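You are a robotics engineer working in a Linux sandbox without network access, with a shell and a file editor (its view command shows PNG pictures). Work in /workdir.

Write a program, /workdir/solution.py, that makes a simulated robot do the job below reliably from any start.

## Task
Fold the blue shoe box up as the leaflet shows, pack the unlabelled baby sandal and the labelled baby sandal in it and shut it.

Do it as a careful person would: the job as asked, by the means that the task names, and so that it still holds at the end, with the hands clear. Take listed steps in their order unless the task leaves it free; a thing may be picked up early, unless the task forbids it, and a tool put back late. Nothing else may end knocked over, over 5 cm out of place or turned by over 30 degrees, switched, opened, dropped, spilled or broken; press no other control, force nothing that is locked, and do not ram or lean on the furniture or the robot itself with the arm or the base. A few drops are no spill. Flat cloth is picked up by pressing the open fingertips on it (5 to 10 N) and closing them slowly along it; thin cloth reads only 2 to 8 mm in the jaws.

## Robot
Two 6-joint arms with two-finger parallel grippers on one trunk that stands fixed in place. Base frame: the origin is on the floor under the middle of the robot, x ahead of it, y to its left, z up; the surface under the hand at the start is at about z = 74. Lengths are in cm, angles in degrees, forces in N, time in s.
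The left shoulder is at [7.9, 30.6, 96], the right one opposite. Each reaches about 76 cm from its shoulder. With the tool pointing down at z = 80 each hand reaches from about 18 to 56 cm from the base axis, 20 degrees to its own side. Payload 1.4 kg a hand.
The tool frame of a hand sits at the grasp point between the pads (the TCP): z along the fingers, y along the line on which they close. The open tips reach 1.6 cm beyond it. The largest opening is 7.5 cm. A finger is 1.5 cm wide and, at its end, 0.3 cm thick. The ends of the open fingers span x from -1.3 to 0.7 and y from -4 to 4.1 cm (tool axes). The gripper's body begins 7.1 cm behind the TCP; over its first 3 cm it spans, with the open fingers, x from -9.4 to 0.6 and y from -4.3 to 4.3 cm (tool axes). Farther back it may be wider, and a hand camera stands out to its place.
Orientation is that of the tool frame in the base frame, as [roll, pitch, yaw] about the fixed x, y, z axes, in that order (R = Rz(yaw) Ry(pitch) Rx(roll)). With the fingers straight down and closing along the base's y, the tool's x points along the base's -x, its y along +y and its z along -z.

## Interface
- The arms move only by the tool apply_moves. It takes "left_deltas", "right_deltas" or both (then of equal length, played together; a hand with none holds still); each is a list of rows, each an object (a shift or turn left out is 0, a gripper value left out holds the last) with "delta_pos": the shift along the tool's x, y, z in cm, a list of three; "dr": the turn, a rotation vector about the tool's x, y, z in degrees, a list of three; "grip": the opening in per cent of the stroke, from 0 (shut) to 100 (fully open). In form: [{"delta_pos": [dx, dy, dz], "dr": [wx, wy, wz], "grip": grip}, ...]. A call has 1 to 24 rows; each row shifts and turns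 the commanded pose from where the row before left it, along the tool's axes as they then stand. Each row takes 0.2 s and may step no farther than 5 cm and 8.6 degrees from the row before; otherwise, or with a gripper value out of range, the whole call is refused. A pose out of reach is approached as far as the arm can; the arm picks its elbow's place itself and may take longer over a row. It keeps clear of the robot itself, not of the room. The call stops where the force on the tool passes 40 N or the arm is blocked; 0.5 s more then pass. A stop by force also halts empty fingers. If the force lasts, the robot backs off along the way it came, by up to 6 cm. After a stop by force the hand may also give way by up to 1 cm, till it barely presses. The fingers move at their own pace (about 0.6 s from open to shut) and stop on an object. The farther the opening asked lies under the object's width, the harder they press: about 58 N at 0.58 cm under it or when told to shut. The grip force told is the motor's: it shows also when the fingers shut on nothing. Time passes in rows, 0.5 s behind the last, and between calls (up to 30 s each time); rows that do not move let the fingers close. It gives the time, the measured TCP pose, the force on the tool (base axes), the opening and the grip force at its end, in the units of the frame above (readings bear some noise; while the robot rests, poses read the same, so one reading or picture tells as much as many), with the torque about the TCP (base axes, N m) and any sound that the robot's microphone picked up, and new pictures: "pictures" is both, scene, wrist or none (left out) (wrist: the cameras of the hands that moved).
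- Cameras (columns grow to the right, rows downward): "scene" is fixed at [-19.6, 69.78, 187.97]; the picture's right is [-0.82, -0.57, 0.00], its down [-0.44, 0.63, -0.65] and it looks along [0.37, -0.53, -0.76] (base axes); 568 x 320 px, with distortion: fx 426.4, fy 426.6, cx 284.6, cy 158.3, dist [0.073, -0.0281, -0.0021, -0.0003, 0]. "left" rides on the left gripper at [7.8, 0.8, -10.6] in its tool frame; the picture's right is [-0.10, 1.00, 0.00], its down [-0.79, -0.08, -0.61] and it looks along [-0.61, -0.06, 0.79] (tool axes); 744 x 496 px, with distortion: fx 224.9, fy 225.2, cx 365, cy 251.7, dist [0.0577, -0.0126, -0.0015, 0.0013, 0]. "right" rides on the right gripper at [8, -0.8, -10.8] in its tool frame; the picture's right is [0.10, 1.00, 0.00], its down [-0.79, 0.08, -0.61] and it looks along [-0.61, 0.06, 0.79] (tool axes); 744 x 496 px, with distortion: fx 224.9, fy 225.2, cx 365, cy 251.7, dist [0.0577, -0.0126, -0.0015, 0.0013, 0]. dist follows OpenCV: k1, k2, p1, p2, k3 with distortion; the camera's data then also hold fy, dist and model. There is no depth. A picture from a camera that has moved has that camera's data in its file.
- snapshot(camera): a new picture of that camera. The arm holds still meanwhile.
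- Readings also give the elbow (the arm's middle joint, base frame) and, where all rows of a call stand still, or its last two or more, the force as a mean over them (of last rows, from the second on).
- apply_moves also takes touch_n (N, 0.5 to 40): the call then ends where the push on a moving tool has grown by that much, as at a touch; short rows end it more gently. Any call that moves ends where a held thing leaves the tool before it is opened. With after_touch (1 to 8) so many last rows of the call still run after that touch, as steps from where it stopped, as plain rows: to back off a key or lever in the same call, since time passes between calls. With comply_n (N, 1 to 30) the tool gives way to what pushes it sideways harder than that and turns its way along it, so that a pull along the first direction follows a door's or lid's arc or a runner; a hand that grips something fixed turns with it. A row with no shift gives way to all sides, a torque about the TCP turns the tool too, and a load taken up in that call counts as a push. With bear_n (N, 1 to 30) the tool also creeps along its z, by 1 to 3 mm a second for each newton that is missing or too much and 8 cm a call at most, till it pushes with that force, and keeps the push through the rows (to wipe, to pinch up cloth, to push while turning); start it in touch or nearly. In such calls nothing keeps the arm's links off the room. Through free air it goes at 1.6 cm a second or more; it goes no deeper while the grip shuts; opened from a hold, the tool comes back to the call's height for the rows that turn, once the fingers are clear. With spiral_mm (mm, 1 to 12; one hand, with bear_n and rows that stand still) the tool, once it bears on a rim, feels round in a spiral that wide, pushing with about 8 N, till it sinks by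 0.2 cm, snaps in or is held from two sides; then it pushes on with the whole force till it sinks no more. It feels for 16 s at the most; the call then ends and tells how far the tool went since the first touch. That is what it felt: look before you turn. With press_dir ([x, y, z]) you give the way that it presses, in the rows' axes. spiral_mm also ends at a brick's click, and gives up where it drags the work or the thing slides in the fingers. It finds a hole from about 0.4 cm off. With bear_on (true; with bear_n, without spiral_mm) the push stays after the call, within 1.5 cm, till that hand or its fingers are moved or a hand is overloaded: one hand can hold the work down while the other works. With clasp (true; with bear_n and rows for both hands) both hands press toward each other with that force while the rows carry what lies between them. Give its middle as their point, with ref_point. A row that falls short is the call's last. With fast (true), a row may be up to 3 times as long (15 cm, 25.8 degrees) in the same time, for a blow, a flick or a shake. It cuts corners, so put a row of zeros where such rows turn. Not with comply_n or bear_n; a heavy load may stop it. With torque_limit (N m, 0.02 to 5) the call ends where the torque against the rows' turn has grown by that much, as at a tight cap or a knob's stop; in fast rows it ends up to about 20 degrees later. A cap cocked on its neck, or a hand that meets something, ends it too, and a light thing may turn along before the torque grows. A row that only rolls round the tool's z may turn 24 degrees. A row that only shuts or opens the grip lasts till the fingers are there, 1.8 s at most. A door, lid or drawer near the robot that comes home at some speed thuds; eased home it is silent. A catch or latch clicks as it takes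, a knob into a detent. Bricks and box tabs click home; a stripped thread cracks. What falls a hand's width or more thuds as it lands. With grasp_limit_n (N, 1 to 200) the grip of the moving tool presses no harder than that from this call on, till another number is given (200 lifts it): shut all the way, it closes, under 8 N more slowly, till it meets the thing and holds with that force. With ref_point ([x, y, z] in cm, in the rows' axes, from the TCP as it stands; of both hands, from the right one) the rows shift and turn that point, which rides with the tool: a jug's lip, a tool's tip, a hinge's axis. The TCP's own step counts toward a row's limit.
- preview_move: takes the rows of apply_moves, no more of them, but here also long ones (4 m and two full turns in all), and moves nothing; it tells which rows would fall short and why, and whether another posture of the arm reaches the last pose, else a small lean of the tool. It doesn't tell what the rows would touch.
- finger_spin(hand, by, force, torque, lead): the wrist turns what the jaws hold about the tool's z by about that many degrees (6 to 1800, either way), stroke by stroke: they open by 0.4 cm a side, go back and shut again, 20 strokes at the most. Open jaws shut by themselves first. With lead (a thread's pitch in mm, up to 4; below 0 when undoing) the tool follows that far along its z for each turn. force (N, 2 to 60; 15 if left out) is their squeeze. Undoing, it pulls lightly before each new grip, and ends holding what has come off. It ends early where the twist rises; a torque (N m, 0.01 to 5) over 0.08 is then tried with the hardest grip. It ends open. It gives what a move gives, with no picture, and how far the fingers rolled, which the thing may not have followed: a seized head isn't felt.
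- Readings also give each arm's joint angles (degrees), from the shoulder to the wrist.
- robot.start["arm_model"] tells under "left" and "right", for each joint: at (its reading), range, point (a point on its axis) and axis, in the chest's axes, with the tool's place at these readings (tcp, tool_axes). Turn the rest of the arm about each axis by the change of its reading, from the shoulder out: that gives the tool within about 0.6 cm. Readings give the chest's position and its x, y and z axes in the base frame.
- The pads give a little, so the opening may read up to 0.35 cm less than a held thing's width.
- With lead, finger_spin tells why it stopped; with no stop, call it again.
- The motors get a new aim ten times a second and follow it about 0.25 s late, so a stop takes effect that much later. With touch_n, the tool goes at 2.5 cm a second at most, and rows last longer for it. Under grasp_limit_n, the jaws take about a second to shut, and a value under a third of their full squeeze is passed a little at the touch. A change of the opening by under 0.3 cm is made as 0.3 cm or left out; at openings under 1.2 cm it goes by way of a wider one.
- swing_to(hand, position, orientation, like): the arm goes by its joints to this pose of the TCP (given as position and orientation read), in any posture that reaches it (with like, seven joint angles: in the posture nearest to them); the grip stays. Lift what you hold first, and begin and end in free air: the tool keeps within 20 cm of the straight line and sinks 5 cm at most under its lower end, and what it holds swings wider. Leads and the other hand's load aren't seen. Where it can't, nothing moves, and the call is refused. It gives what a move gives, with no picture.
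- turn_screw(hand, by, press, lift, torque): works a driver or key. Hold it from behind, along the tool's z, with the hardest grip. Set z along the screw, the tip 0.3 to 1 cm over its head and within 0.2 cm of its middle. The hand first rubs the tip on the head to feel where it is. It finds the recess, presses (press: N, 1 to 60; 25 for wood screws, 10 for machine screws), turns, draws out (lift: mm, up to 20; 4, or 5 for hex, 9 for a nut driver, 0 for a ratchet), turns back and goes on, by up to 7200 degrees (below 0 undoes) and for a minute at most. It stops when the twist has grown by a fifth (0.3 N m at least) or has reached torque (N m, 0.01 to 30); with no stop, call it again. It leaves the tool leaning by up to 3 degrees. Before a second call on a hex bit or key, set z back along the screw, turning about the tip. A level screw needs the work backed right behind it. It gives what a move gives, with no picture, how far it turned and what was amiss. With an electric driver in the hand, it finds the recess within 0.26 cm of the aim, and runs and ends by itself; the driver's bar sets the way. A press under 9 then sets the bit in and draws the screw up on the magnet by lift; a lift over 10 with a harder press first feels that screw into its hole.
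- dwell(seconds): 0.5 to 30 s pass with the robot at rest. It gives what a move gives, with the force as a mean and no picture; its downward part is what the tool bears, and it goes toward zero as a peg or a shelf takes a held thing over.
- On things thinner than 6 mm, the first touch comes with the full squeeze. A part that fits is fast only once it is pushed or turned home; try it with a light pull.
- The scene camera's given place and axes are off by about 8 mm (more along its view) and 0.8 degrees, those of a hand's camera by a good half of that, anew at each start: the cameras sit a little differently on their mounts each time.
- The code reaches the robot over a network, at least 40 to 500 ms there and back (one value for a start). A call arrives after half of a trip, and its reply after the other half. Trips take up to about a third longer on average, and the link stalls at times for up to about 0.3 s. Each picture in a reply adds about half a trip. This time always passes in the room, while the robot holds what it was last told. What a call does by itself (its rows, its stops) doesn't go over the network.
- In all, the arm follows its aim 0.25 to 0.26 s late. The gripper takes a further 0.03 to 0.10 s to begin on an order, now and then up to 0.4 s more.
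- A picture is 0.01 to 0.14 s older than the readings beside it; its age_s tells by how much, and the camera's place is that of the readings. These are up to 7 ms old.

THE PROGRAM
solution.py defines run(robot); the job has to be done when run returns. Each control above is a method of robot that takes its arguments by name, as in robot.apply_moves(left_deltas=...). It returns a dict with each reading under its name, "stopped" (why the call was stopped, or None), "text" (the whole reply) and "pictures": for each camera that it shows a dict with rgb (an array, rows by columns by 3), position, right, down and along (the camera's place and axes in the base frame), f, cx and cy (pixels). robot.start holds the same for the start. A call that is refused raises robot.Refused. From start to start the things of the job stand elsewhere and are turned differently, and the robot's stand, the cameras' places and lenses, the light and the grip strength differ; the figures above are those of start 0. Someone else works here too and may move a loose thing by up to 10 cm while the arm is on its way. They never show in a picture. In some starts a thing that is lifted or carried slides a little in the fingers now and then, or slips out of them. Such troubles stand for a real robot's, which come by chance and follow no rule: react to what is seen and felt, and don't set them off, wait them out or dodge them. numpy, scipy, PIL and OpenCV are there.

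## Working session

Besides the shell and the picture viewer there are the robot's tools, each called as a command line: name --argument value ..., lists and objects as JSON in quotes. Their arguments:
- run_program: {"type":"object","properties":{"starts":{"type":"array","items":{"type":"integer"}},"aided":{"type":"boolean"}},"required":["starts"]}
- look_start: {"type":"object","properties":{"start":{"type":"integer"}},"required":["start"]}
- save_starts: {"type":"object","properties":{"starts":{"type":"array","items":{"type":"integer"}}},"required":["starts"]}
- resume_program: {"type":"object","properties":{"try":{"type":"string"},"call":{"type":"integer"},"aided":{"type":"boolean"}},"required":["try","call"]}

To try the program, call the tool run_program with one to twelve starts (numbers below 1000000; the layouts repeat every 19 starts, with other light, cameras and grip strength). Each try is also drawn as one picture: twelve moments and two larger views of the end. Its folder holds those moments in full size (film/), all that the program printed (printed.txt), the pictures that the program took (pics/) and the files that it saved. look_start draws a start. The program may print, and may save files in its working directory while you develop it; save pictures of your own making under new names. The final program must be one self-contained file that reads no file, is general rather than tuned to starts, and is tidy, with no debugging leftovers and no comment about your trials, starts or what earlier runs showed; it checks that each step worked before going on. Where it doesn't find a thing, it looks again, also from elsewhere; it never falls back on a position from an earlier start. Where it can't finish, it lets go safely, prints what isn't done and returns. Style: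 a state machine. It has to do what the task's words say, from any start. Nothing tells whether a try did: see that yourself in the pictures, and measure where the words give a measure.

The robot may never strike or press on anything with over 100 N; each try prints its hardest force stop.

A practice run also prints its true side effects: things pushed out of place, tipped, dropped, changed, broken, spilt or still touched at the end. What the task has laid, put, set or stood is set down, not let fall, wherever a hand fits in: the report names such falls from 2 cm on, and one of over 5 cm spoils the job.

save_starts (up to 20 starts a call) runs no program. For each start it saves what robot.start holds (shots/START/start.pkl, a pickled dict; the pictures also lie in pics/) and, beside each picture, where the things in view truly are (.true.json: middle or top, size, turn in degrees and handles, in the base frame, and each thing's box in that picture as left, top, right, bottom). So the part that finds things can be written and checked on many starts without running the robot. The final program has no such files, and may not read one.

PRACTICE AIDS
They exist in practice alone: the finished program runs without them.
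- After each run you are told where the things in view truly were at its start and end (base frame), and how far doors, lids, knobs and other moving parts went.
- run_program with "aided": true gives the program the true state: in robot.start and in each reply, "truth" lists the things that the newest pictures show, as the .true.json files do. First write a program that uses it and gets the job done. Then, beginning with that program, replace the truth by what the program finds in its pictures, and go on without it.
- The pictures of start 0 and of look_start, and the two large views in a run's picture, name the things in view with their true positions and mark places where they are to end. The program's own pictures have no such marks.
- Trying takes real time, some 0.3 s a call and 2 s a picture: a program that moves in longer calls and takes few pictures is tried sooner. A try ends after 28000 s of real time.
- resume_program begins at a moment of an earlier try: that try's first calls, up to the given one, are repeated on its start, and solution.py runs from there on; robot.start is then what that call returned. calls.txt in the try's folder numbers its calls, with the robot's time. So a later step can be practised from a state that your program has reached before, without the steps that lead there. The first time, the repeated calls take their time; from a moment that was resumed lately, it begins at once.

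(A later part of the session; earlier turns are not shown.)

```bash
cd /workdir && wc -l s/*.py && cat s/g_fold.py
```

```text
  168 s/a_math.py
  178 s/b_arms.py
  176 s/c_model.py
  254 s/d_fit.py
   54 s/e_sandal.py
  237 s/f_hands.py
  356 s/g_fold.py
  422 s/h_job.py
  120 s/z_dev.py
 1965 total


# ---------------------------------------------------------------- folding card

MOST_GIVE = 11.5  # an arm that stays farther behind its command counts as blocked


class Folding(Workplace):
    """The ways in which the hands hold, slide and fold the card."""

    def hold(self, hold, force=22):
        self.hover('left', hold.x, hold.y, 9, *hold[2:], grip=0)
        self.look('left')
        p = self.box.at(hold.x, hold.y, CARD)
        self.held = p, self.pose('left', p, *hold[2:])
        while np.linalg.norm(self.arms.order('left', TIP, *self.held, -force * UP)[0] - p) > MOST_GIVE:
            force -= 1
        self.arms.follow('left', landing(*self.held, force), rest=2)
        self.note('held %d' % force, 'left')
        require(np.linalg.norm(self.arms.at('left') - p) < 2.5, 'the fingers missed the card')

    def lift_hold(self):
        p, R = self.held
        self.arms.follow('left', [(p, R, -4 * UP)] + raised('left', p, R, 0, 2, 5))
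        self.held = None

    def release(self):
        """Takes the free hand away, then the one that holds."""
        self.go_home('right')
        self.lift_hold()
        self.go_home('left')

    def slide(self, goal):
        """Drags the blank to a place with the fingertips of both hands."""
        arms, box, start = self.arms, self.box, self.box.place
        spots = {'left': vec(-2, 22, CARD), 'right': vec(-2, -13.5, CARD)}

        def stop(hand, part, force=None):
            x, y, yaw = start + (goal - start) * part
            p = vec(x, y, box.origin[2]) + rot_z(yaw) @ spots[hand]
            return p, within_reach(hand, p, facing(-85 * SIDE[hand], 5), margin=14), force

        for hand in reversed(SIDE):
            p, R, _ = stop(hand, 0)
            arms.travel(hand, p + 3 * UP, R, height=self.clearance(), grip=0)
        ways = {hand: stop(hand, 1)[0] - stop(hand, 0)[0] for hand in SIDE}
        pulls = {hand: 3 * way / max(np.linalg.norm(way), 1) for hand, way in ways.items()}
        parts = sweep(0, 1, 1.2 / max(*map(np.linalg.norm, ways.values()), 1))
        plan = [(0, 0, 0), (0, 3, 0), (0, 5, 0), (0, 5, 0)] + [(part, 5, 1) for part in parts]
        arms.play({hand: [arms.order(hand, TIP, *stop(hand, part, pull * pulls[hand] - press * UP))
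                          for part, press, pull in plan] for hand in SIDE}, rest=2)
        lifts = {hand: (arms.at(hand), arms.axes(hand)) for hand in SIDE}
        arms.play({hand: [arms.order(hand, TIP, p, R, -3 * UP)]
                   + [arms.order(hand, TIP, p + z * UP, R) for z in (0, 1.5, 4, 8, 11)]
                   for hand, (p, R) in lifts.items()})
        near, far = lifts['right'][0], lifts['left'][0]
        box.yaw = bearing(far - near) - 90
        box.origin[:2] = (near - box.axes @ spots['right'])[:2]
        self.go_home('left')

    def place_blank(self, tolerance=(1.8, 2.5, 4.5)):
        """Brings the blank to where it is folded, unless it lies there."""
        for _ in range(6):
            if np.all(abs(self.box.place - WORK_PLACE) < tolerance):
                return
            if self.box.angles['far side'] > 60:
                self.take(FAR_SIDE, {})
                self.drag(FAR_SIDE, WORK_PLACE)
                self.leave(FAR_SIDE)
            else:
                self.slide(WORK_PLACE + 0.2 * (WORK_PLACE - self.box.place))
            try:
                self.overview()
                self.go_home('right')
            except Trouble:
                self.locate(range(-60, 61, 6))
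        raise Trouble('the blank does not slide to where it can be folded')

    def arc(self, stroke):
        """The point on the hinge, the way from it at any angle, and the tool axes at any lean."""
        box, out = self.box, self.box.axes @ stroke.out
        return (box.at(*stroke.hinge, CARD), lambda angle: vec(*cos_sin(angle)) @ [out, UP],
                lambda lean: box.axes @ stroke.axes(lean))

    def look_at(self, stroke, *scans):
        hinge, way, leaning = self.arc(stroke)
        above = hinge + way(0) * (stroke.length - 2) + 11 * UP
        self.arms.travel('right', above, within_reach('right', above, leaning(0)),
                         height=self.level(9), grip=7.5, rest=2)
        self.look('right', *scans)

    def touch_down(self, stroke, R, opening):
        """Sets the finger on the table beside the edge; gives its depth and the force to bear."""
        arms, hand, pad = self.arms, 'right', stroke.pad(opening)
        hinge, way, _ = self.arc(stroke)
        start = hinge + way(0) * (stroke.length + 1.4)
        arms.travel(hand, start + 6 * UP, R, pad, grip=opening)
        arms.follow(hand, landing(start, R, 6), pad, rest=2)
        sunk = (start - arms.at(hand, pad))[2]
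        return UP * min(sunk, 0.9), UP * (-3.5 if sunk < 0.9 else 0)

    def pry(self, stroke, top, leans):
        """Carries an edge up on the shut fingers by friction and back, which leaves a crease ajar.

        The fingers lean over the card, from the first lean to the second, to keep their bite.
        """
        arms, hand, pad, length = self.arms, 'right', stroke.pad(0), stroke.length
        hinge, way, leaning = self.arc(stroke)
        depth, bear = self.touch_down(stroke, leaning(leans[0]), 0)
        to_hold = self.held[0] - hinge - way(0) * length
        aside = way(0) - to_hold / (to_hold @ way(0))

        def stop(angle, force, gap=0, bear=0):
            return (hinge - depth + way(angle) * (length + gap),
                    leaning(np.interp(angle, (0, top), leans)), bear + (aside - way(angle)) * force)

        arms.follow(hand, [stop(0, force, gap, bear) for gap, force in
                           ((1, 0), (0.4, 1.5), (0, 3), (0, 4.5), (0, 6))], pad, rest=2)
        self.note('pushed %.2f' % depth[2], hand, pad)
        for angles in ((0, 1, 2, 4, 6, 9, 12), sweep(15, top, 3)):
            arms.follow(hand, [stop(a, 6) for a in angles], pad)
            self.note('pried', hand, pad)
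            if np.linalg.norm(arms.at(hand, pad) + depth - hinge) < length - 2.5:
                break
        else:
            arms.wait(8)
            angles = sweep(top - 3, 3, 4)
            arms.follow(hand, [stop(a, 3 + 3 * a / top) for a in angles], pad)
        arms.follow(hand, [stop(angles[-1], 1), stop(angles[-1], 0, 2), stop(angles[-1], 0, 3)], pad)
        arms.line(hand, arms.at(hand) + 7 * UP, leaning(0))

    def crease(self, stroke, first):
        """Gets behind a panel that is ajar and folds it far over, so that it stays upright."""
        arms, hand, length, pad = self.arms, 'right', stroke.length, stroke.pad(3)
        hinge, way, leaning = self.arc(stroke)
        R, middle = leaning(-5), max(first - 15, 60)

        def behind(angle):
            return hinge + way(angle) * (length - 2.2)

        if first < 60:
            depth, _ = self.touch_down(stroke, R, 7.5)

            def under(angle):
                return hinge - depth + way(angle) * length - UP * min(2.2, angle / 22 + 0.6)

            arms.follow(hand, [(under(9) + way(0) * 1.2, R), (under(first) + way(0) * 0.5, R)]
                        + [(under(a), R, -way(0) * np.interp(a, (9, 18, 40, 70), (3, 6.5, 6.5, 3.5)))
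                           for a in sweep(first, middle - 5, 5)], stroke.pad(7.5))
        else:
            arms.travel(hand, behind(middle) + way(0) * 3, R, pad, height=self.level(10), grip=3)
        self.note('half', hand, stroke.pad(7.5))
        arms.follow(hand, [(behind(a), R, way(a + 90) * 3.5) for a in sweep(middle, 140, 9)]
                    + [(behind(143), R, -way(0) * push * 0.4 - UP * push) for push in (6, 9, 12.5)],
                    pad, grip=3)
        arms.wait(10)
        self.note('creased', hand, pad)
        arms.follow(hand, [(behind(140), R, -UP * 5)]
                    + [(behind(a), R) for a in (135, 120, 105, 90, 72)]
                    + [(behind(72) + UP * z, R) for z in (2, 5)], pad)

    def grasp(self, pinch, angles, flat=None):
        """Place and axes of the tool on the pinched panel at these hinge angles."""
        p, R = self.box.on_panel(pinch.panel, pinch.x, pinch.y, angles, flat)
        return p, R @ pinch.axes

    def pinch(self, pinch, pose):
        self.arms.follow(pinch.hand, [pose], grip=0, rest=4)
        self.note('pinched', pinch.hand)
        require(0.07 < self.arms.width[pinch.hand] < 0.9, 'the jaws missed the ' + pinch.panel)

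    def take(self, pinch, state, clear=8):
        """Looks at a panel from this far off and pinches it, in the tool axes of a state."""
        arms, hand = self.arms, pinch.hand
        arms.travel(hand, *backed(hand, *self.grasp(pinch, state), clear)[0],
                    height=self.level(10), grip=pinch.opening, rest=2)
        self.look(hand)
        pose = self.grasp(pinch, state)
        arms.follow(hand, backed(hand, self.grasp(pinch, {})[0], pose[1], *sweep(clear - 2, 0, 2)),
                    rest=1)
        self.pinch(pinch, pose)

    def bend(self, pinch, states, back=0, seconds=10, flat=None):
        """Takes the hinges through the states by a pinched panel, and back to one of them."""
        poses = [self.grasp(pinch, state, flat) for state in states]
        self.arms.follow(pinch.hand, poses)
        self.arms.wait(seconds)
        self.note('bent', pinch.hand)
        self.arms.follow(pinch.hand, poses[back:][::-1])
        self.box.angles.update(states[back])

    def drag(self, pinch, goal):
        """Slides the blank to a place by a pinched panel."""
        start, stops = self.box.place, []
        for part in sweep(0, 1, 0.15):
            self.box.put(start + (goal - start) * part)
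            stops.append(self.grasp(pinch, {}))
        self.arms.follow(pinch.hand, stops, rest=2)

    def leave(self, pinch, clear=8):
        stops = backed(pinch.hand, *self.grasp(pinch, {}), 0, 0, 0, *sweep(2, clear - 1, 3))
        self.arms.follow(pinch.hand, stops, grip=4)

    def swing_by(self, pinch, states, back, clear=8, seconds=10):
        self.take(pinch, states[0], clear)
        self.bend(pinch, states, back, seconds)
        self.leave(pinch, clear)

    def look_at_front(self, y=-11):
        """Sees how the front is folded; gives the height of the inner wall's edge."""
        self.hover('right', -1, y, 13, 0, 8)
        self.look('right', FRONT_STATES)
        return self.box.on_panel('inner wall', 0, -22.8)[0][2] - self.level(0)

    def roll_front(self):
        """Folds the inner wall over the ears, one finger inside and one outside the front wall."""
        arms, box = self.arms, self.box

        def stop(y, finger, front, over, lean, ahead, up):
            over = max(over, box.angles['wall top'] + box.angles['inner wall'])
            state = {'front wall': front, 'wall top': over * 0.7, 'inner wall': over * 0.3}
            p, R = box.on_panel('inner wall', -4, y, state)
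            axes = box.axes @ facing(0, 0, lean)
            return p - R[:, 2] * 0.15 - axes @ finger, axes, box.axes @ vec(0, ahead, up)

        wedge = vec(0, 0.7, -1.3)
        R = box.axes @ facing(0, 0, 38)
        p = box.at(-4, -23.6, 0.1)
        arms.travel('right', p + 6 * UP, R, height=self.level(9), grip=0)
        arms.follow('right', [(p + z * UP, R) for z in (4, 2.4, 1.4, 0.7, 0.3, 0, 0)]
                    + [stop(-22.8, wedge, *row) for row in (
                        (0, 12, 38, 1.5, 0), (3, 19, 38, 2, 1), (7, 26, 38, 2.2, 1.5),
                        (12, 32, 38, 2.4, 1.6), (18, 35, 36, 2.4, 1.2), (26, 35, 33, 2.2, 0.7),
                        (35, 35, 30, 2.2, 0.3))], rest=1)
        self.note('lifted', 'right')
        for opening, *row in (
                (2, 48, 35, 24, 2, 0), (4, 60, 35, 20, 2, -0.3), (6, 72, 35, 16, 2, -0.5),
                (7.5, 82, 35, 14, 2.2, -0.8), (7.5, 87, 43, 14, 3, -2), (7.5, 87, 55, 14, 2.5, -3.5),
                (7.5, 87, 68, 14, 2, -4), (7.5, 87, 80, 14, 1.8, -4.2), (7.5, 87, 92, 14, 1.5, -4.5),
                (6.8, 87, 104, 10, 1.5, -4.5), (5.8, 87, 116, 5, 1.5, -4.5)):
            arms.follow('right', [stop(-20.7, vec(0, opening / 2, 0), *row)], grip=opening, rest=1)
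            self.note('roll %d %d' % tuple(row[:2]), 'right', TIP + vec(0, opening / 2, 0), every=3)

    def lock_front(self):
        """Creases the wall top with the palm, then pinches the inner wall in under the palm."""
        arms, box = self.arms, self.box

        def stop(y, z, press, tilt=-20):
            R = box.axes @ facing(0, tilt)
            return box.at(-4 + tilt / 14, y, z) + R @ (PALM - TIP), R, box.axes @ vec(0, 1.5, -press)

        def press_on(y, *pushes):
            return [stop(y, z, 0) for z in (3, 2.4, 2)] + [stop(y, 1.7, push) for push in pushes]

        wide, shut = -6.9, -8.75
        for opening, limit, rest, stops in (
                (5.8, 200, 12, [stop(wide, 4.2, 3, -7), stop(wide, 3.6, 2, -14),
                                *press_on(wide, 3, 8, 14, 20, 24)]),
                (5.8, 200, 0, [stop(wide, 1.7, 12), stop(wide, 2.2, 0), stop(wide, 3.8, 0)]),
                (3.6, 200, 1, [stop((wide + shut) / 2, 3.8, 0)]),
                (1.5, 200, 3, [stop(shut, 3.8, 0)] * 3 + press_on(shut, 3, 8, 14)),
                (0, 40, 3, [stop(shut, 1.7, 14)]), (0, 6, 3, [stop(shut, 1.7, 24)]),
                (2, 200, 3, [stop(shut, 1.7, 24)]),
                (3, 200, 1, [stop(shut, 1.7, 10), stop(shut, 2.2, 0), stop(shut, 3.8, 0)])):
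            arms.follow('right', stops, PALM, grip=opening, grasp_limit_n=limit, rest=rest)
            self.note('lock', 'right')
            require(arms.width['right'] > 0.4, 'the jaws missed the front wall')

    def on_front(self):
        p, R = self.grasp(FRONT, {'front wall': 90})
        return p + R[:, 1] * 0.3, R

    def take_front(self):
        """Grips the tray by its front wall."""
        arms = self.arms
        if self.tray is None:
            arms.travel('right', *backed('right', *self.on_front(), 8)[0], height=self.level(11),
                        grip=5, rest=2)
            self.look('right')
            arms.follow('right', backed('right', *self.on_front(), 6, 4, 2, 0), rest=1)
            arms.jaws('right', 0)
            require(0.4 < arms.width['right'] < 1.3, 'the jaws missed the front wall')
            self.tray = np.r_[self.box.place, 0]

    def turn_tray(self, x, y, yaw, tip=0):
        """Slides the tray to a place by its front wall, tips it forward and bears on it."""
        self.take_front()
        box, start, goal, stops = self.box, self.tray, vec(x, y, yaw, tip), []
        for part in sweep(0, 1, 1 / max(*abs(goal - start) / vec(2, 2, 4, 4), 1)):
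            *box.origin[:2], box.yaw, box.angles['base'] = start + (goal - start) * part
            stops.append(self.on_front())
        self.tray = goal
        self.arms.follow('right', stops + [(*stops[-1], -UP * push) for push in (2, 5, 8)], rest=1)
        self.note('turned', 'right')
        require(self.arms.width['right'] > 0.4, 'the front wall slipped out of the jaws')

    def leave_front(self):
        self.box.put(self.tray[:3])
        self.box.angles['base'], self.tray = 0, None
        self.arms.follow('right', [self.on_front()])
        self.withdraw('right')

    def look_at_lid(self, *scans):
        self.hover('left', -13, 21, max(self.box.top() + 4, 19), 0, 10)
        self.look('left', *scans)

    def on_lid(self, back, lid, along, push, pull=0):
        """A stop for the left fingers on the lid's outer face, or behind its end while it is low."""
        box, angles = self.box, {'back wall': back, 'lid': lid}
        R = box.axes @ facing(0, 0, -25)
        p, axes = box.on_panel('lid', -4, 15.72 + along, angles)
        p = p - axes[:, 2] * 0.3
        if back + lid < 81:
            p = box.on_panel('lid', -4, 32.98, angles)[0] + R @ vec(0, 1.2, 3)
        return p, within_reach('left', p, R), axes[:, 2] * push - box.axes[:, 1] * pull

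    def lower_lid(self):
        """Swings the back wall up and the lid over, till the flap hangs before the front wall."""
        arms, box = self.arms, self.box
        back, lid = box.angles['back wall'], box.angles['lid']
        p, R, _ = self.on_lid(back, lid, 14.3, 0)
        starts = [p + box.axes @ vec(0, y, z) for y, z in ((4, 9), (3, 4), (2, 0))]
        starts = [(start, within_reach('left', start, R)) for start in starts]
        arms.travel('left', *starts[0], height=self.clearance(), grip=0)
        arms.follow('left', starts + [self.on_lid(a, lid, 14.3, 0.7) for a in sweep(back, 90, 6)]
                    + [self.on_lid(90, a, np.interp(a, (lid, lid + 30), (14.3, 11)), 1)
                       for a in sweep(lid, 60, 6)], rest=1)
        self.note('lowered', 'left')

    def tuck_flap(self, fence, heel):
        """The right fingers push the flap in behind the front wall while the left lower the lid."""
        arms, box = self.arms, self.box

        def on_flap(lid, flap, push):
            p, R = box.on_panel('flap', 0, 36.4, {'back wall': 90, 'lid': lid, 'flap': flap})
            return p - R[:, 2] * 0.1, fence, R[:, 2] * push

        arms.follow('right', [(box.at(0, y, z), fence) for y, z in
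                              ((-12, 4), (-14, 9), (-15, 15), (-13, 18))] + [on_flap(56, 52, 0)], heel)
        rows = ((58, 65, 1), (59, 75, 2), (60, 84, 2.5), (62, 93, 3), (64, 101, 3), (66, 107, 3),
                (68, 109, 3), (70, 110, 3), (72, 109, 3), (74, 108, 3), (76, 107, 3), (76, 107, 3))
        arms.play({'left': [arms.order('left', TIP, *self.on_lid(90, lid, 11, 1 + push / 2, push / 2))
                            for lid, _, push in rows],
                   'right': [arms.order('right', heel, *on_flap(*row)) for row in rows]}, rest=2)
        self.note('tucked', 'right', heel)
        arms.play({'left': [arms.order('left', TIP, *self.on_lid(90, 78, 11, 2))] * 2,
                   'right': [arms.order('right', heel, *on_flap(76, 95, 0)),
                             arms.order('right', heel, box.at(0, -13, 11), fence)]})

    def press_lid(self, force):
        """Presses the lid down with the left fingers and lifts them off."""
        self.arms.follow('left', [self.on_lid(90, lid, 11, push) for lid, push in
                                  ((80, 2.5), (83, 3), (86, 3), (88, 3), (89, force))], rest=3)
        self.arms.wait(5)
        self.note('pressed', 'left')
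        self.arms.follow('left', backed('left', *self.on_lid(90, 90, 11, 0)[:2], 0, 2, 6, 12))
```

```bash
cd /workdir && diff s_071/g_fold.py s/g_fold.py
```

```text
4a5,7
> MOST_GIVE = 11.5  # an arm that stays farther behind its command counts as blocked
> 
> 
12a16,17
>         while np.linalg.norm(self.arms.order('left', TIP, *self.held, -force * UP)[0] - p) > MOST_GIVE:
>             force -= 1
14c19
<         self.note('held', 'left')
---
>         self.note('held %d' % force, 'left')
217c222
<             p, R = box.on_panel('inner wall', -1, y, state)
---
>             p, R = box.on_panel('inner wall', -4, y, state)
223c228
<         p = box.at(-1, -23.6, 0.1)
---
>         p = box.at(-4, -23.6, 0.1)
235,236c240
<                 (6.8, 87, 104, 13, 1.5, -4.5), (5.8, 87, 116, 10, 1.5, -4.5), (5, 88, 128, 6, 1.5, -4),
<                 (4.2, 88, 140, 2, 1.5, -3.5), (3.2, 89, 152, 0, 1.5, -3)):
---
>                 (6.8, 87, 104, 10, 1.5, -4.5), (5.8, 87, 116, 5, 1.5, -4.5)):
241c245
<         """Pinches the inner wall while the palm presses on its top."""
---
>         """Creases the wall top with the palm, then pinches the inner wall in under the palm."""
243,252c247,265
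<         for opening, limit, *rows in (
<                 (3, 200, (-1, 3, 0, 1), (-5.5, 3.5, -20, 0)),
<                 (1.5, 200, (-5.5, 3.5, -20, 0), (-5.5, 3.5, -20, 0), (-5.5, 2.7, -20, 0),
<                  (-5.5, 2, -20, 2), (-5.5, 1.7, -20, 8), (-5.5, 1.7, -20, 14)),
<                 (0, 40, (-5.5, 1.7, -20, 14)), (0, 6, (-5.5, 1.7, -20, 24)),
<                 (2, 200, (-5.5, 1.7, -20, 24)),
<                 (3, 200, (-5.5, 1.7, -20, 10), (-5.5, 3, -20, 0))):
<             arms.follow('right', [(box.at(x, -8.75, z), box.axes @ facing(0, tilt),
<                                    box.axes @ vec(0, 1.5, -press)) for x, z, tilt, press in rows],
<                         grip=opening, grasp_limit_n=limit, rest=3)
---
> 
>         def stop(y, z, press, tilt=-20):
>             R = box.axes @ facing(0, tilt)
>             return box.at(-4 + tilt / 14, y, z) + R @ (PALM - TIP), R, box.axes @ vec(0, 1.5, -press)
> 
>         def press_on(y, *pushes):
>             return [stop(y, z, 0) for z in (3, 2.4, 2)] + [stop(y, 1.7, push) for push in pushes]
> 
>         wide, shut = -6.9, -8.75
>         for opening, limit, rest, stops in (
>                 (5.8, 200, 12, [stop(wide, 4.2, 3, -7), stop(wide, 3.6, 2, -14),
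>                                 *press_on(wide, 3, 8, 14, 20, 24)]),
>                 (5.8, 200, 0, [stop(wide, 1.7, 12), stop(wide, 2.2, 0), stop(wide, 3.8, 0)]),
>                 (3.6, 200, 1, [stop((wide + shut) / 2, 3.8, 0)]),
>                 (1.5, 200, 3, [stop(shut, 3.8, 0)] * 3 + press_on(shut, 3, 8, 14)),
>                 (0, 40, 3, [stop(shut, 1.7, 14)]), (0, 6, 3, [stop(shut, 1.7, 24)]),
>                 (2, 200, 3, [stop(shut, 1.7, 24)]),
>                 (3, 200, 1, [stop(shut, 1.7, 10), stop(shut, 2.2, 0), stop(shut, 3.8, 0)])):
>             arms.follow('right', stops, PALM, grip=opening, grasp_limit_n=limit, rest=rest)
253a267
>             require(arms.width['right'] > 0.4, 'the jaws missed the front wall')
```

```bash
cd /workdir && cat s/h_job.py
```

```text
# ---------------------------------------------------------------- handling the sandals

SLOTS = (3.9, -3.0)  # where the sandals lie across the box, along its y
GRIP_HEIGHT, SHIFT, CARRY = 1.8, 5, 10.5  # fingertip heights: to take, to lay aside, to pack


def card_rims(place):
    """The outline of the flat blank at this place, on the table."""
    rims = np.vstack([panel.rim[::2] for panel in PANELS.values()])
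    return (rims @ rot_z(place[2]).T)[:, :2] + place[:2]


def gap(a, b):
    return np.linalg.norm(a[:, None, :2] - b[:, :2], axis=2).min()


class Handling(Folding):
    """Finds, lifts and sets down the sandals."""

    def scout(self, hand):
        """Views of this hand's side of the table, and the sandals that they show there."""
        views, found = [], []
        for x, y in ((40, 42), (54, 40), (38, 54)):
            p = vec(x, y * SIDE[hand], self.level(21))
            self.arms.travel(hand, *upright(hand, p, 0, 8), height=self.level(14), grip=7.5, rest=2)
            views.append(self.view(hand))
            found += [sandal for sandal in see_sandals(views[-1], self.level(0))
                      if sandal.p[1] * SIDE[hand] > 12 and sandal.area < 160
                      and max(abs(self.box.local(sandal.p))) > 9]
            if found and len(views) > 1:
                break
        return views, sorted(found, key=lambda sandal: abs(sandal.area - 82))

    def hand_heading(self, hand, sandal):
        """The heading along a sandal that needs the least roll of the wrist."""
        return outward(hand, sandal.p) + wrap(sandal.heading - outward(hand, sandal.p), 180)

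    def above(self, hand, sandal, height):
        return upright(hand, sandal.p + UP * height, self.hand_heading(hand, sandal))

    def lift(self, hand, sandal, height):
        """Looks at a sandal till it lies under the hand, takes it and raises it."""
        arms = self.arms
        for _ in range(4):
            arms.travel(hand, *self.above(hand, sandal, 12.5), height=self.level(12), grip=7.5, rest=2)
            seen = see_sandals(self.view(hand), self.level(0))
            require(seen, 'a sandal is not where it was')
            before, sandal = sandal, min(seen, key=lambda s: np.linalg.norm(s.p - sandal.p))
            self.note('sandal %s %.0f a%.0f' % (sandal.p.round(1), sandal.heading, sandal.area), hand, sandals=True)
            if (np.linalg.norm(sandal.p - before.p) < 2
                    and abs(wrap(sandal.heading - before.heading, 180)) < 20):
                break
        p, R = self.above(hand, sandal, GRIP_HEIGHT)
        p = p + UP * max(4 * abs(R[2, 1]) - 1, 0)
        arms.travel(hand, *backed(hand, p, R, 8)[0])
        arms.follow(hand, backed(hand, p, R, 6, 4.5, 3, 1.5, 0.5, 0), rest=2)
        self.note('around', hand, sandals=True)
        require(arms.at(hand)[2] < p[2] + 1.8, 'the fingers landed on a sandal')
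        arms.jaws(hand, 0, grasp_limit_n=25)
        self.taken = hand, p, R
        arms.follow(hand, raised(hand, p, R, *sweep(1, height - GRIP_HEIGHT, 2.5)))
        self.note('lifted', hand, sandals=True)
        require(arms.width[hand] > 2, 'the jaws missed a sandal')

    def set_down(self, hand, p, R):
        """Lowers the sandal till it rests, and lets go."""
        arms = self.arms
        stops = raised(hand, p, R, *sweep(max(arms.at(hand)[2] - p[2], 2), 2, 2), 1, 0.4, 0)
        arms.follow(hand, stops + [(p, R, -2 * UP)], rest=2)
        self.note('down', hand, sandals=True)
        if arms.at(hand)[2] > p[2] + 3.2:
            arms.follow(hand, stops[::-1])
            raise Trouble('a sandal meets something on its way down')
        arms.jaws(hand, 6.4, grasp_limit_n=200)
        self.taken = None
        arms.follow(hand, backed(hand, p, R, 1, 3, 6, 9, 11), rest=2)

    def in_the_way(self, sandal, margin=0):
        """Whether a sandal lies where the blank will slide or the hands will fold."""
        start = self.box.place
        path = np.vstack([card_rims(start + (WORK_PLACE - start) * part) for part in (0, 0.3, 0.7)])
        work = np.vstack([card_rims(WORK_PLACE), card_rims(WORK_PLACE - (0, 8, 0))[:, :2][
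            abs(card_rims(WORK_PLACE)[:, 0] - WORK_PLACE[0]) < 8.5]])
        return gap(sandal.spine(), path) < 3 + margin or gap(sandal.spine(), work) < 6.5 + margin

    def free_spot(self, hand, views):
        """A place for a sandal on bare table, out of the way and within easy reach."""
        footprint = np.mgrid[-8:9:2, -6:7:2, 0:1].reshape(3, -1).T
        spots = [Sandal(vec(x, y * SIDE[hand], self.level(0)), heading, 0)
                 for x in range(36, 65, 2) for y in range(26, 60, 2) for heading in (0, 90)]
        spots.sort(key=lambda spot: np.linalg.norm(spot.p - shoulder(hand)) + spot.heading / 20)
        bare = [cv2.dilate((view.table | view.green).astype(np.uint8), np.ones((9, 9)))
                for view in views]
        for spot in spots:
            points = spot.p + footprint @ rot_z(spot.heading).T
            seen = np.max([view.at(mask, points[None]) for view, mask in zip(views, bare)], 0)
            if seen.mean() > 0.97 and not self.in_the_way(spot, 1):
                return spot
        raise Trouble('there is no room to lay a sandal aside')

    def lay_aside(self, hand):
        """Moves the sandal on this side out of the way, if it is in it."""
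        for _ in range(4):
            views, sandals = self.scout(hand)
            self.note('scouted %s' % [(s.p.round(1), round(s.heading)) for s in sandals], hand, sandals=True)
            if not sandals or not self.in_the_way(sandals[0]):
                self.go_home(hand)
                return
            spot = self.free_spot(hand, views)
            self.lift(hand, sandals[0], SHIFT)
            self.arms.line(hand, *self.above(hand, spot, SHIFT))
            self.set_down(hand, *self.above(hand, spot, GRIP_HEIGHT))
        raise Trouble('a sandal stays in the way')

    def contents(self):
        """The sandals that lie in the box; two that touch show as one of twice the area."""
        self.hover('right', 0, 0, 15, 90)
        inside = [sandal for sandal in see_sandals(self.look('right'), self.level(0))
                  if max(abs(self.box.local(sandal.p))) < 9]
        self.note('contents %s' % [(fmt(self.box.local(s.p)), round(s.heading - self.box.yaw), round(s.area)) for s in inside], 'right', sandals=True)
        return inside

    def stow(self, hand, sandal, slot):
        """Carries a sandal past the raised lid and sets it down in the box."""
        arms, box = self.arms, self.box
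        self.lift(hand, sandal, CARRY)
        if hand == 'left':
            for y in (33, 3):
                arms.line(hand, *upright(hand, vec(35, y, self.level(CARRY)), -90))
        arms.line(hand, *upright(hand, box.at(0, slot, CARRY), box.yaw), rest=2)
        self.look(hand)
        require(arms.width[hand] > 2, 'a sandal slipped out of the jaws')
        self.set_down(hand, *upright(hand, box.at(0, slot, GRIP_HEIGHT + CARD), box.yaw))
        self.go_home(hand)


# ---------------------------------------------------------------- the state machine

class State(Enum):
    """Each state is worked by the method of Job that bears its name."""
    SEARCH = 'finding the blank'
    CALIBRATE = 'calibrating the arms'
    LAY_OUT = 'laying the blank out'
    FAR_SIDE = 'folding the far side up'
    NEAR_SIDE = 'folding the near side up'
    EARS = 'turning the ears in'
    FRONT = 'folding and locking the front wall'
    BACK = 'folding the back wall up'
    WINGS = 'folding the wings of the lid'
    FLAP = 'folding the flap of the lid'
    PACK = 'packing the sandals'
    SHUT = 'shutting the lid'
    DONE = 'done'


class Job(Handling):
    """The states; each checks its result and gives the state that follows."""

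    def search(self):
        for hand in SIDE:
            self.arms.swing(hand, HOME[hand], DOWN)
        self.locate(range(-180, 180, 6))
        if abs(self.box.yaw) > 90:
            x, y, yaw = self.box.place
            self.arms.mirror()
            self.calibration = Calibration(self.arms)
            self.box.put((x, -y, wrap(180 - yaw)))
        return State.CALIBRATE

    def calibrate(self):
        self.survey()
        return State.LAY_OUT

    def lay_out(self):
        for hand in SIDE:
            self.lay_aside(hand)
        self.overview()
        self.go_home('right')
        self.place_blank((0.8, 1.3, 2.2))
        self.survey()
        return State.FAR_SIDE

    def loosen_far_side(self):
        """Holds the far side down and pries the rest of the blank up."""
        self.hold(FAR_HOLD)
        self.look_at(NEAR_PRY)
        self.pry(NEAR_PRY, 30, (19, 33))
        self.release()

    def loosen_near_side(self):
        """Holds the near side down, clear of the table's edge, and lifts the far side."""
        standing = self.box.angles['far side']
        self.take(FAR_SIDE, {})
        self.drag(FAR_SIDE, INLAND_PLACE)
        self.hold(NEAR_HOLD)
        self.box.put(INLAND_PLACE)
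        self.bend(FAR_SIDE, [{'near side': a, 'far side': standing - a * 0.66}
                             for a in sweep(0, 46, 4)], flat='near side')
        self.lift_hold()
        self.arms.line('left', self.box.at(-12, 24, 9), self.arms.axes('left'))
        self.go_home('left')
        self.drag(FAR_SIDE, WORK_PLACE)
        self.leave(FAR_SIDE)
        self.go_home('right')

    def fold_side(self, name, loosen):
        hold, stroke = RAISING[name]
        self.place_blank()
        if self.box.angles[name] < 5:
            loosen()
            self.box.angles[name] = 10
            self.save('ajar_' + name.split()[0])
        self.hold(hold)
        for attempt in range(4):
            self.look_at(stroke, scan(name, range(0, 121, 15)))
            angle = self.box.angles[name]
            if angle > 80:
                self.box.angles.update({ear: -8 for ear in PANELS if PANELS[ear].parent == name})
                self.release()
                return
            require(angle >= 5 or not attempt, 'the %s lies flat again' % name)
            self.crease(stroke, max(angle, 9))
        raise Trouble('the %s does not stay up' % name)

    def far_side(self):
        self.fold_side('far side', self.loosen_far_side)
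        return State.NEAR_SIDE

    def near_side(self):
        self.fold_side('near side', self.loosen_near_side)
        return State.EARS

    def ears(self):
        self.place_blank()
        self.hold(EAR_HOLD, 14)
        for _ in range(3):
            for pinch in EARS:
                name, side = pinch.panel, PANELS[pinch.panel].parent
                if self.box.angles[name] < 68:
                    turns = sweep(max(self.box.angles[name], 15), 147, 6)
                    leans = np.interp(turns, (15, 50), (88 + pinch.way % 90, 88))
                    self.swing_by(pinch, [{name: a, side: b} for a, b in zip(turns, leans)],
                                  back=abs(turns - 90).argmin())
            self.overview(*(scan(pinch.panel, (-10, 15, 40, 65, 85, 105)) for pinch in EARS))
            if all(self.box.angles[pinch.panel] >= 68 for pinch in EARS):
                self.release()
                return State.FRONT
        raise Trouble('an ear does not stay in')

    def loosen_front(self):
        """Tips the blank forward by an ear, so that the table creases the front wall."""
        self.swing_by(EARS[0], [{'base': a, 'front wall': a} for a in sweep(0, 38, 4)], back=0)
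        self.box.angles['front wall'] = 12

    def front(self):
        arms, box = self.arms, self.box
        self.place_blank()
        self.look_at_front()
        if box.angles['front wall'] < 20 and self.look_at_front(-20) < 1.2:
            self.loosen_front()
            require(self.look_at_front(-20) > 0.9, 'the front wall lies flat again')
            self.save('ajar_front')
        self.go_home('right')
        self.hold(FRONT_HOLD)
        if box.angles['front wall'] < 80:
            self.look_at_front(-20)
            arms.clicks = 0
            self.roll_front()
            self.save('rolled')
            for _ in range(4):
                if arms.clicks < 2:
                    self.lock_front()
            self.withdraw('right')
            self.look_at_front()
            require(arms.clicks >= 2 or box.angles['front wall'] >= 80, 'the tabs do not go home')
        box.angles.update({name: 90 for name in HINGES if 'front' in name or 'side' in name
                           or name in ('wall top', 'inner wall')})
        self.release()
        return State.BACK

    def back(self):
        """Tips the tray so that the flap can be taken, and swings the back wall up by it."""
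        arms, box = self.arms, self.box
        self.turn_tray(39.5, -12.5, -6, 20)
        poses = [self.grasp(FLAP, {'base': 0, 'back wall': a, 'lid': a / 12, 'flap': -a / 12})
                 for a in sweep(24, 90, 6)]
        arms.travel('left', *backed('left', *poses[0], 8)[0], height=self.level(14), grip=7.5)
        arms.follow('left', backed('left', *poses[0], 6, 4, 2, 0, -1), rest=1)
        self.turn_tray(39.5, -12.5, -6)
        self.pinch(FLAP, poses[0])
        arms.follow('left', poses)
        box.angles.update({'back wall': 25, 'lid': 3})
        arms.wait(10)
        self.note('back up', 'left')
        arms.follow('left', poses[1:][::-1])
        self.withdraw('left')
        self.look_at_lid(scan('back wall', range(2, 60, 6)))
        require(box.angles['back wall'] > 15, 'the back wall lies flat again')
        return State.WINGS

    def wings(self):
        for _ in range(3):
            self.arms.travel('left', BEHIND_LID, DOWN)
            self.turn_tray(41.5, -17, 22, np.clip(49 - sum(map(self.box.angles.get, SWAYING)), 0, 25))
            for pinch in WINGS:
                if self.box.angles[pinch.panel] < 78:
                    turns = sweep(max(self.box.angles[pinch.panel], 0), 147, 6)
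                    self.swing_by(pinch, [{pinch.panel: a} for a in turns],
                                  back=abs(turns - 87).argmin(), clear=10)
                    self.arms.travel('left', BEHIND_LID, DOWN)
            self.turn_tray(39.5, -12.5, -20)
            self.look_at_lid(*(scan(pinch.panel, range(0, 106, 15)) for pinch in WINGS))
            if all(self.box.angles[pinch.panel] >= 78 for pinch in WINGS):
                return State.FLAP
        raise Trouble('a wing does not stay up')

    def flap(self):
        self.turn_tray(39.5, -12.5, -20)
        start = max(self.box.angles['flap'], 0)
        states = [{'flap': start, 'back wall': a} for a in sweep(self.box.angles['back wall'], 50, 6)]
        states += [{'flap': a, 'back wall': 50 - a / 7} for a in sweep(start, 120, 6)]
        self.arms.travel('left', BEHIND_LID, DOWN)
        self.swing_by(FLAP, states, back=-9, seconds=3)
        self.box.angles['back wall'] = states[0]['back wall']
        self.look_at_lid(scan('flap', range(0, 106, 15)))
        require(self.box.angles['flap'] > 50, 'the flap does not stay folded')
        self.go_home('left')
        self.turn_tray(*PACK_PLACE)
        self.leave_front()
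        return State.PACK

    def pack(self):
        hands, box = sorted(SIDE, key=self.arms.real), self.box
        for _ in range(6):
            inside = self.contents()
            if sum(sandal.area for sandal in inside) > 135:
                return State.SHUT
            across = box.local(inside[0].p)[1] if inside else 0
            if inside and (abs(across) < 1.6 or abs(wrap(inside[0].heading - box.yaw, 180)) > 25):
                self.stow('right', inside[0], SLOTS[0])
                continue
            self.go_home('right')
            for hand in hands[::-1] if inside else hands:
                sandals = self.scout(hand)[1]
                if sandals:
                    self.stow(hand, sandals[0], SLOTS[int(across > 0)])
                    break
                self.go_home(hand)
            else:
                raise Trouble('a sandal is nowhere to be seen')
        raise Trouble('the sandals do not lie in the box')

    def shut(self):
        arms, box = self.arms, self.box
        self.look_at_lid(scan('back wall', range(14, 91, 6)))
        self.go_home('left')
        self.hover('right', 0, -10, 14, 90, 10, grip=4)
        self.look('right')
        fence, heel = box.axes @ facing(90, 45), TIP + vec(-0.7, 0, 0)
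        arms.follow('right', [(box.at(0, y, z), fence) for y, z in ((-13, 11), (-11.5, 4), (-9.3, 3.5))],
                    heel)
        self.lower_lid()
        self.tuck_flap(fence, heel)
        self.press_lid(4)
        box.angles.update({name: 90 for name in HINGES if name != 'base'})
        self.go_home('left')
        self.hover('right', -6, -8, 17, 50, 10)
        self.look('right', scan('lid', range(30, 91, 10)))
        self.go_home('right')
        require(box.angles['lid'] > 86, 'the lid does not stay shut')
        return State.DONE

    def let_go(self):
        """Sets down what is carried and takes the hands clear, the one that holds the box last."""
        holder = 'left' if self.held else 'right'
        failures = Trouble, self.arms.robot.Refused
        if self.taken and self.arms.width[self.taken[0]] > 2:
            hand, p, R = self.taken
            with suppress(*failures):
                self.arms.travel(hand, *backed(hand, p, R, 9)[0], height=self.clearance())
                self.set_down(hand, p, R)
        for hand in (OTHER[holder], holder):
            with suppress(*failures):
                if hand == 'right' and self.tray is not None:
                    self.turn_tray(*self.tray[:3])
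            with suppress(*failures):
                if hand == 'left' and self.held:
                    self.lift_hold()
                else:
                    self.withdraw(hand)
            with suppress(*failures):
                self.go_home(hand)
            with suppress(*failures):
                self.arms.swing(hand, HOME[hand], DOWN)
        self.held = self.tray = self.taken = None
        self.box.angles['base'] = 0

    def work(self, state):
        """Goes from state to state; one that fails is begun anew after a fresh look."""
        failures, lost = Counter(), False
        while state is not State.DONE:
            try:
                self.save(state, lost)
                if lost and state is not State.SEARCH:
                    self.locate(range(-72, 73, 6))
                state, lost = getattr(self, state.name.lower())(), False
            except (Trouble, self.arms.robot.Refused) as trouble:
                print('%s: %s' % (state.value, trouble))
                self.note('TROUBLE %s: %s' % (state.name, trouble))
                self.let_go()
                failures[state], lost = failures[state] + 1, True
                if failures[state] > 6:
                    left = list(State)[list(State).index(state):-1]
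                    print('Not done: ' + ', '.join(step.value for step in left))
                    return
        print('The sandals are packed and the box is shut.')


def run(robot):
    Job(robot).work(State.SEARCH)
```

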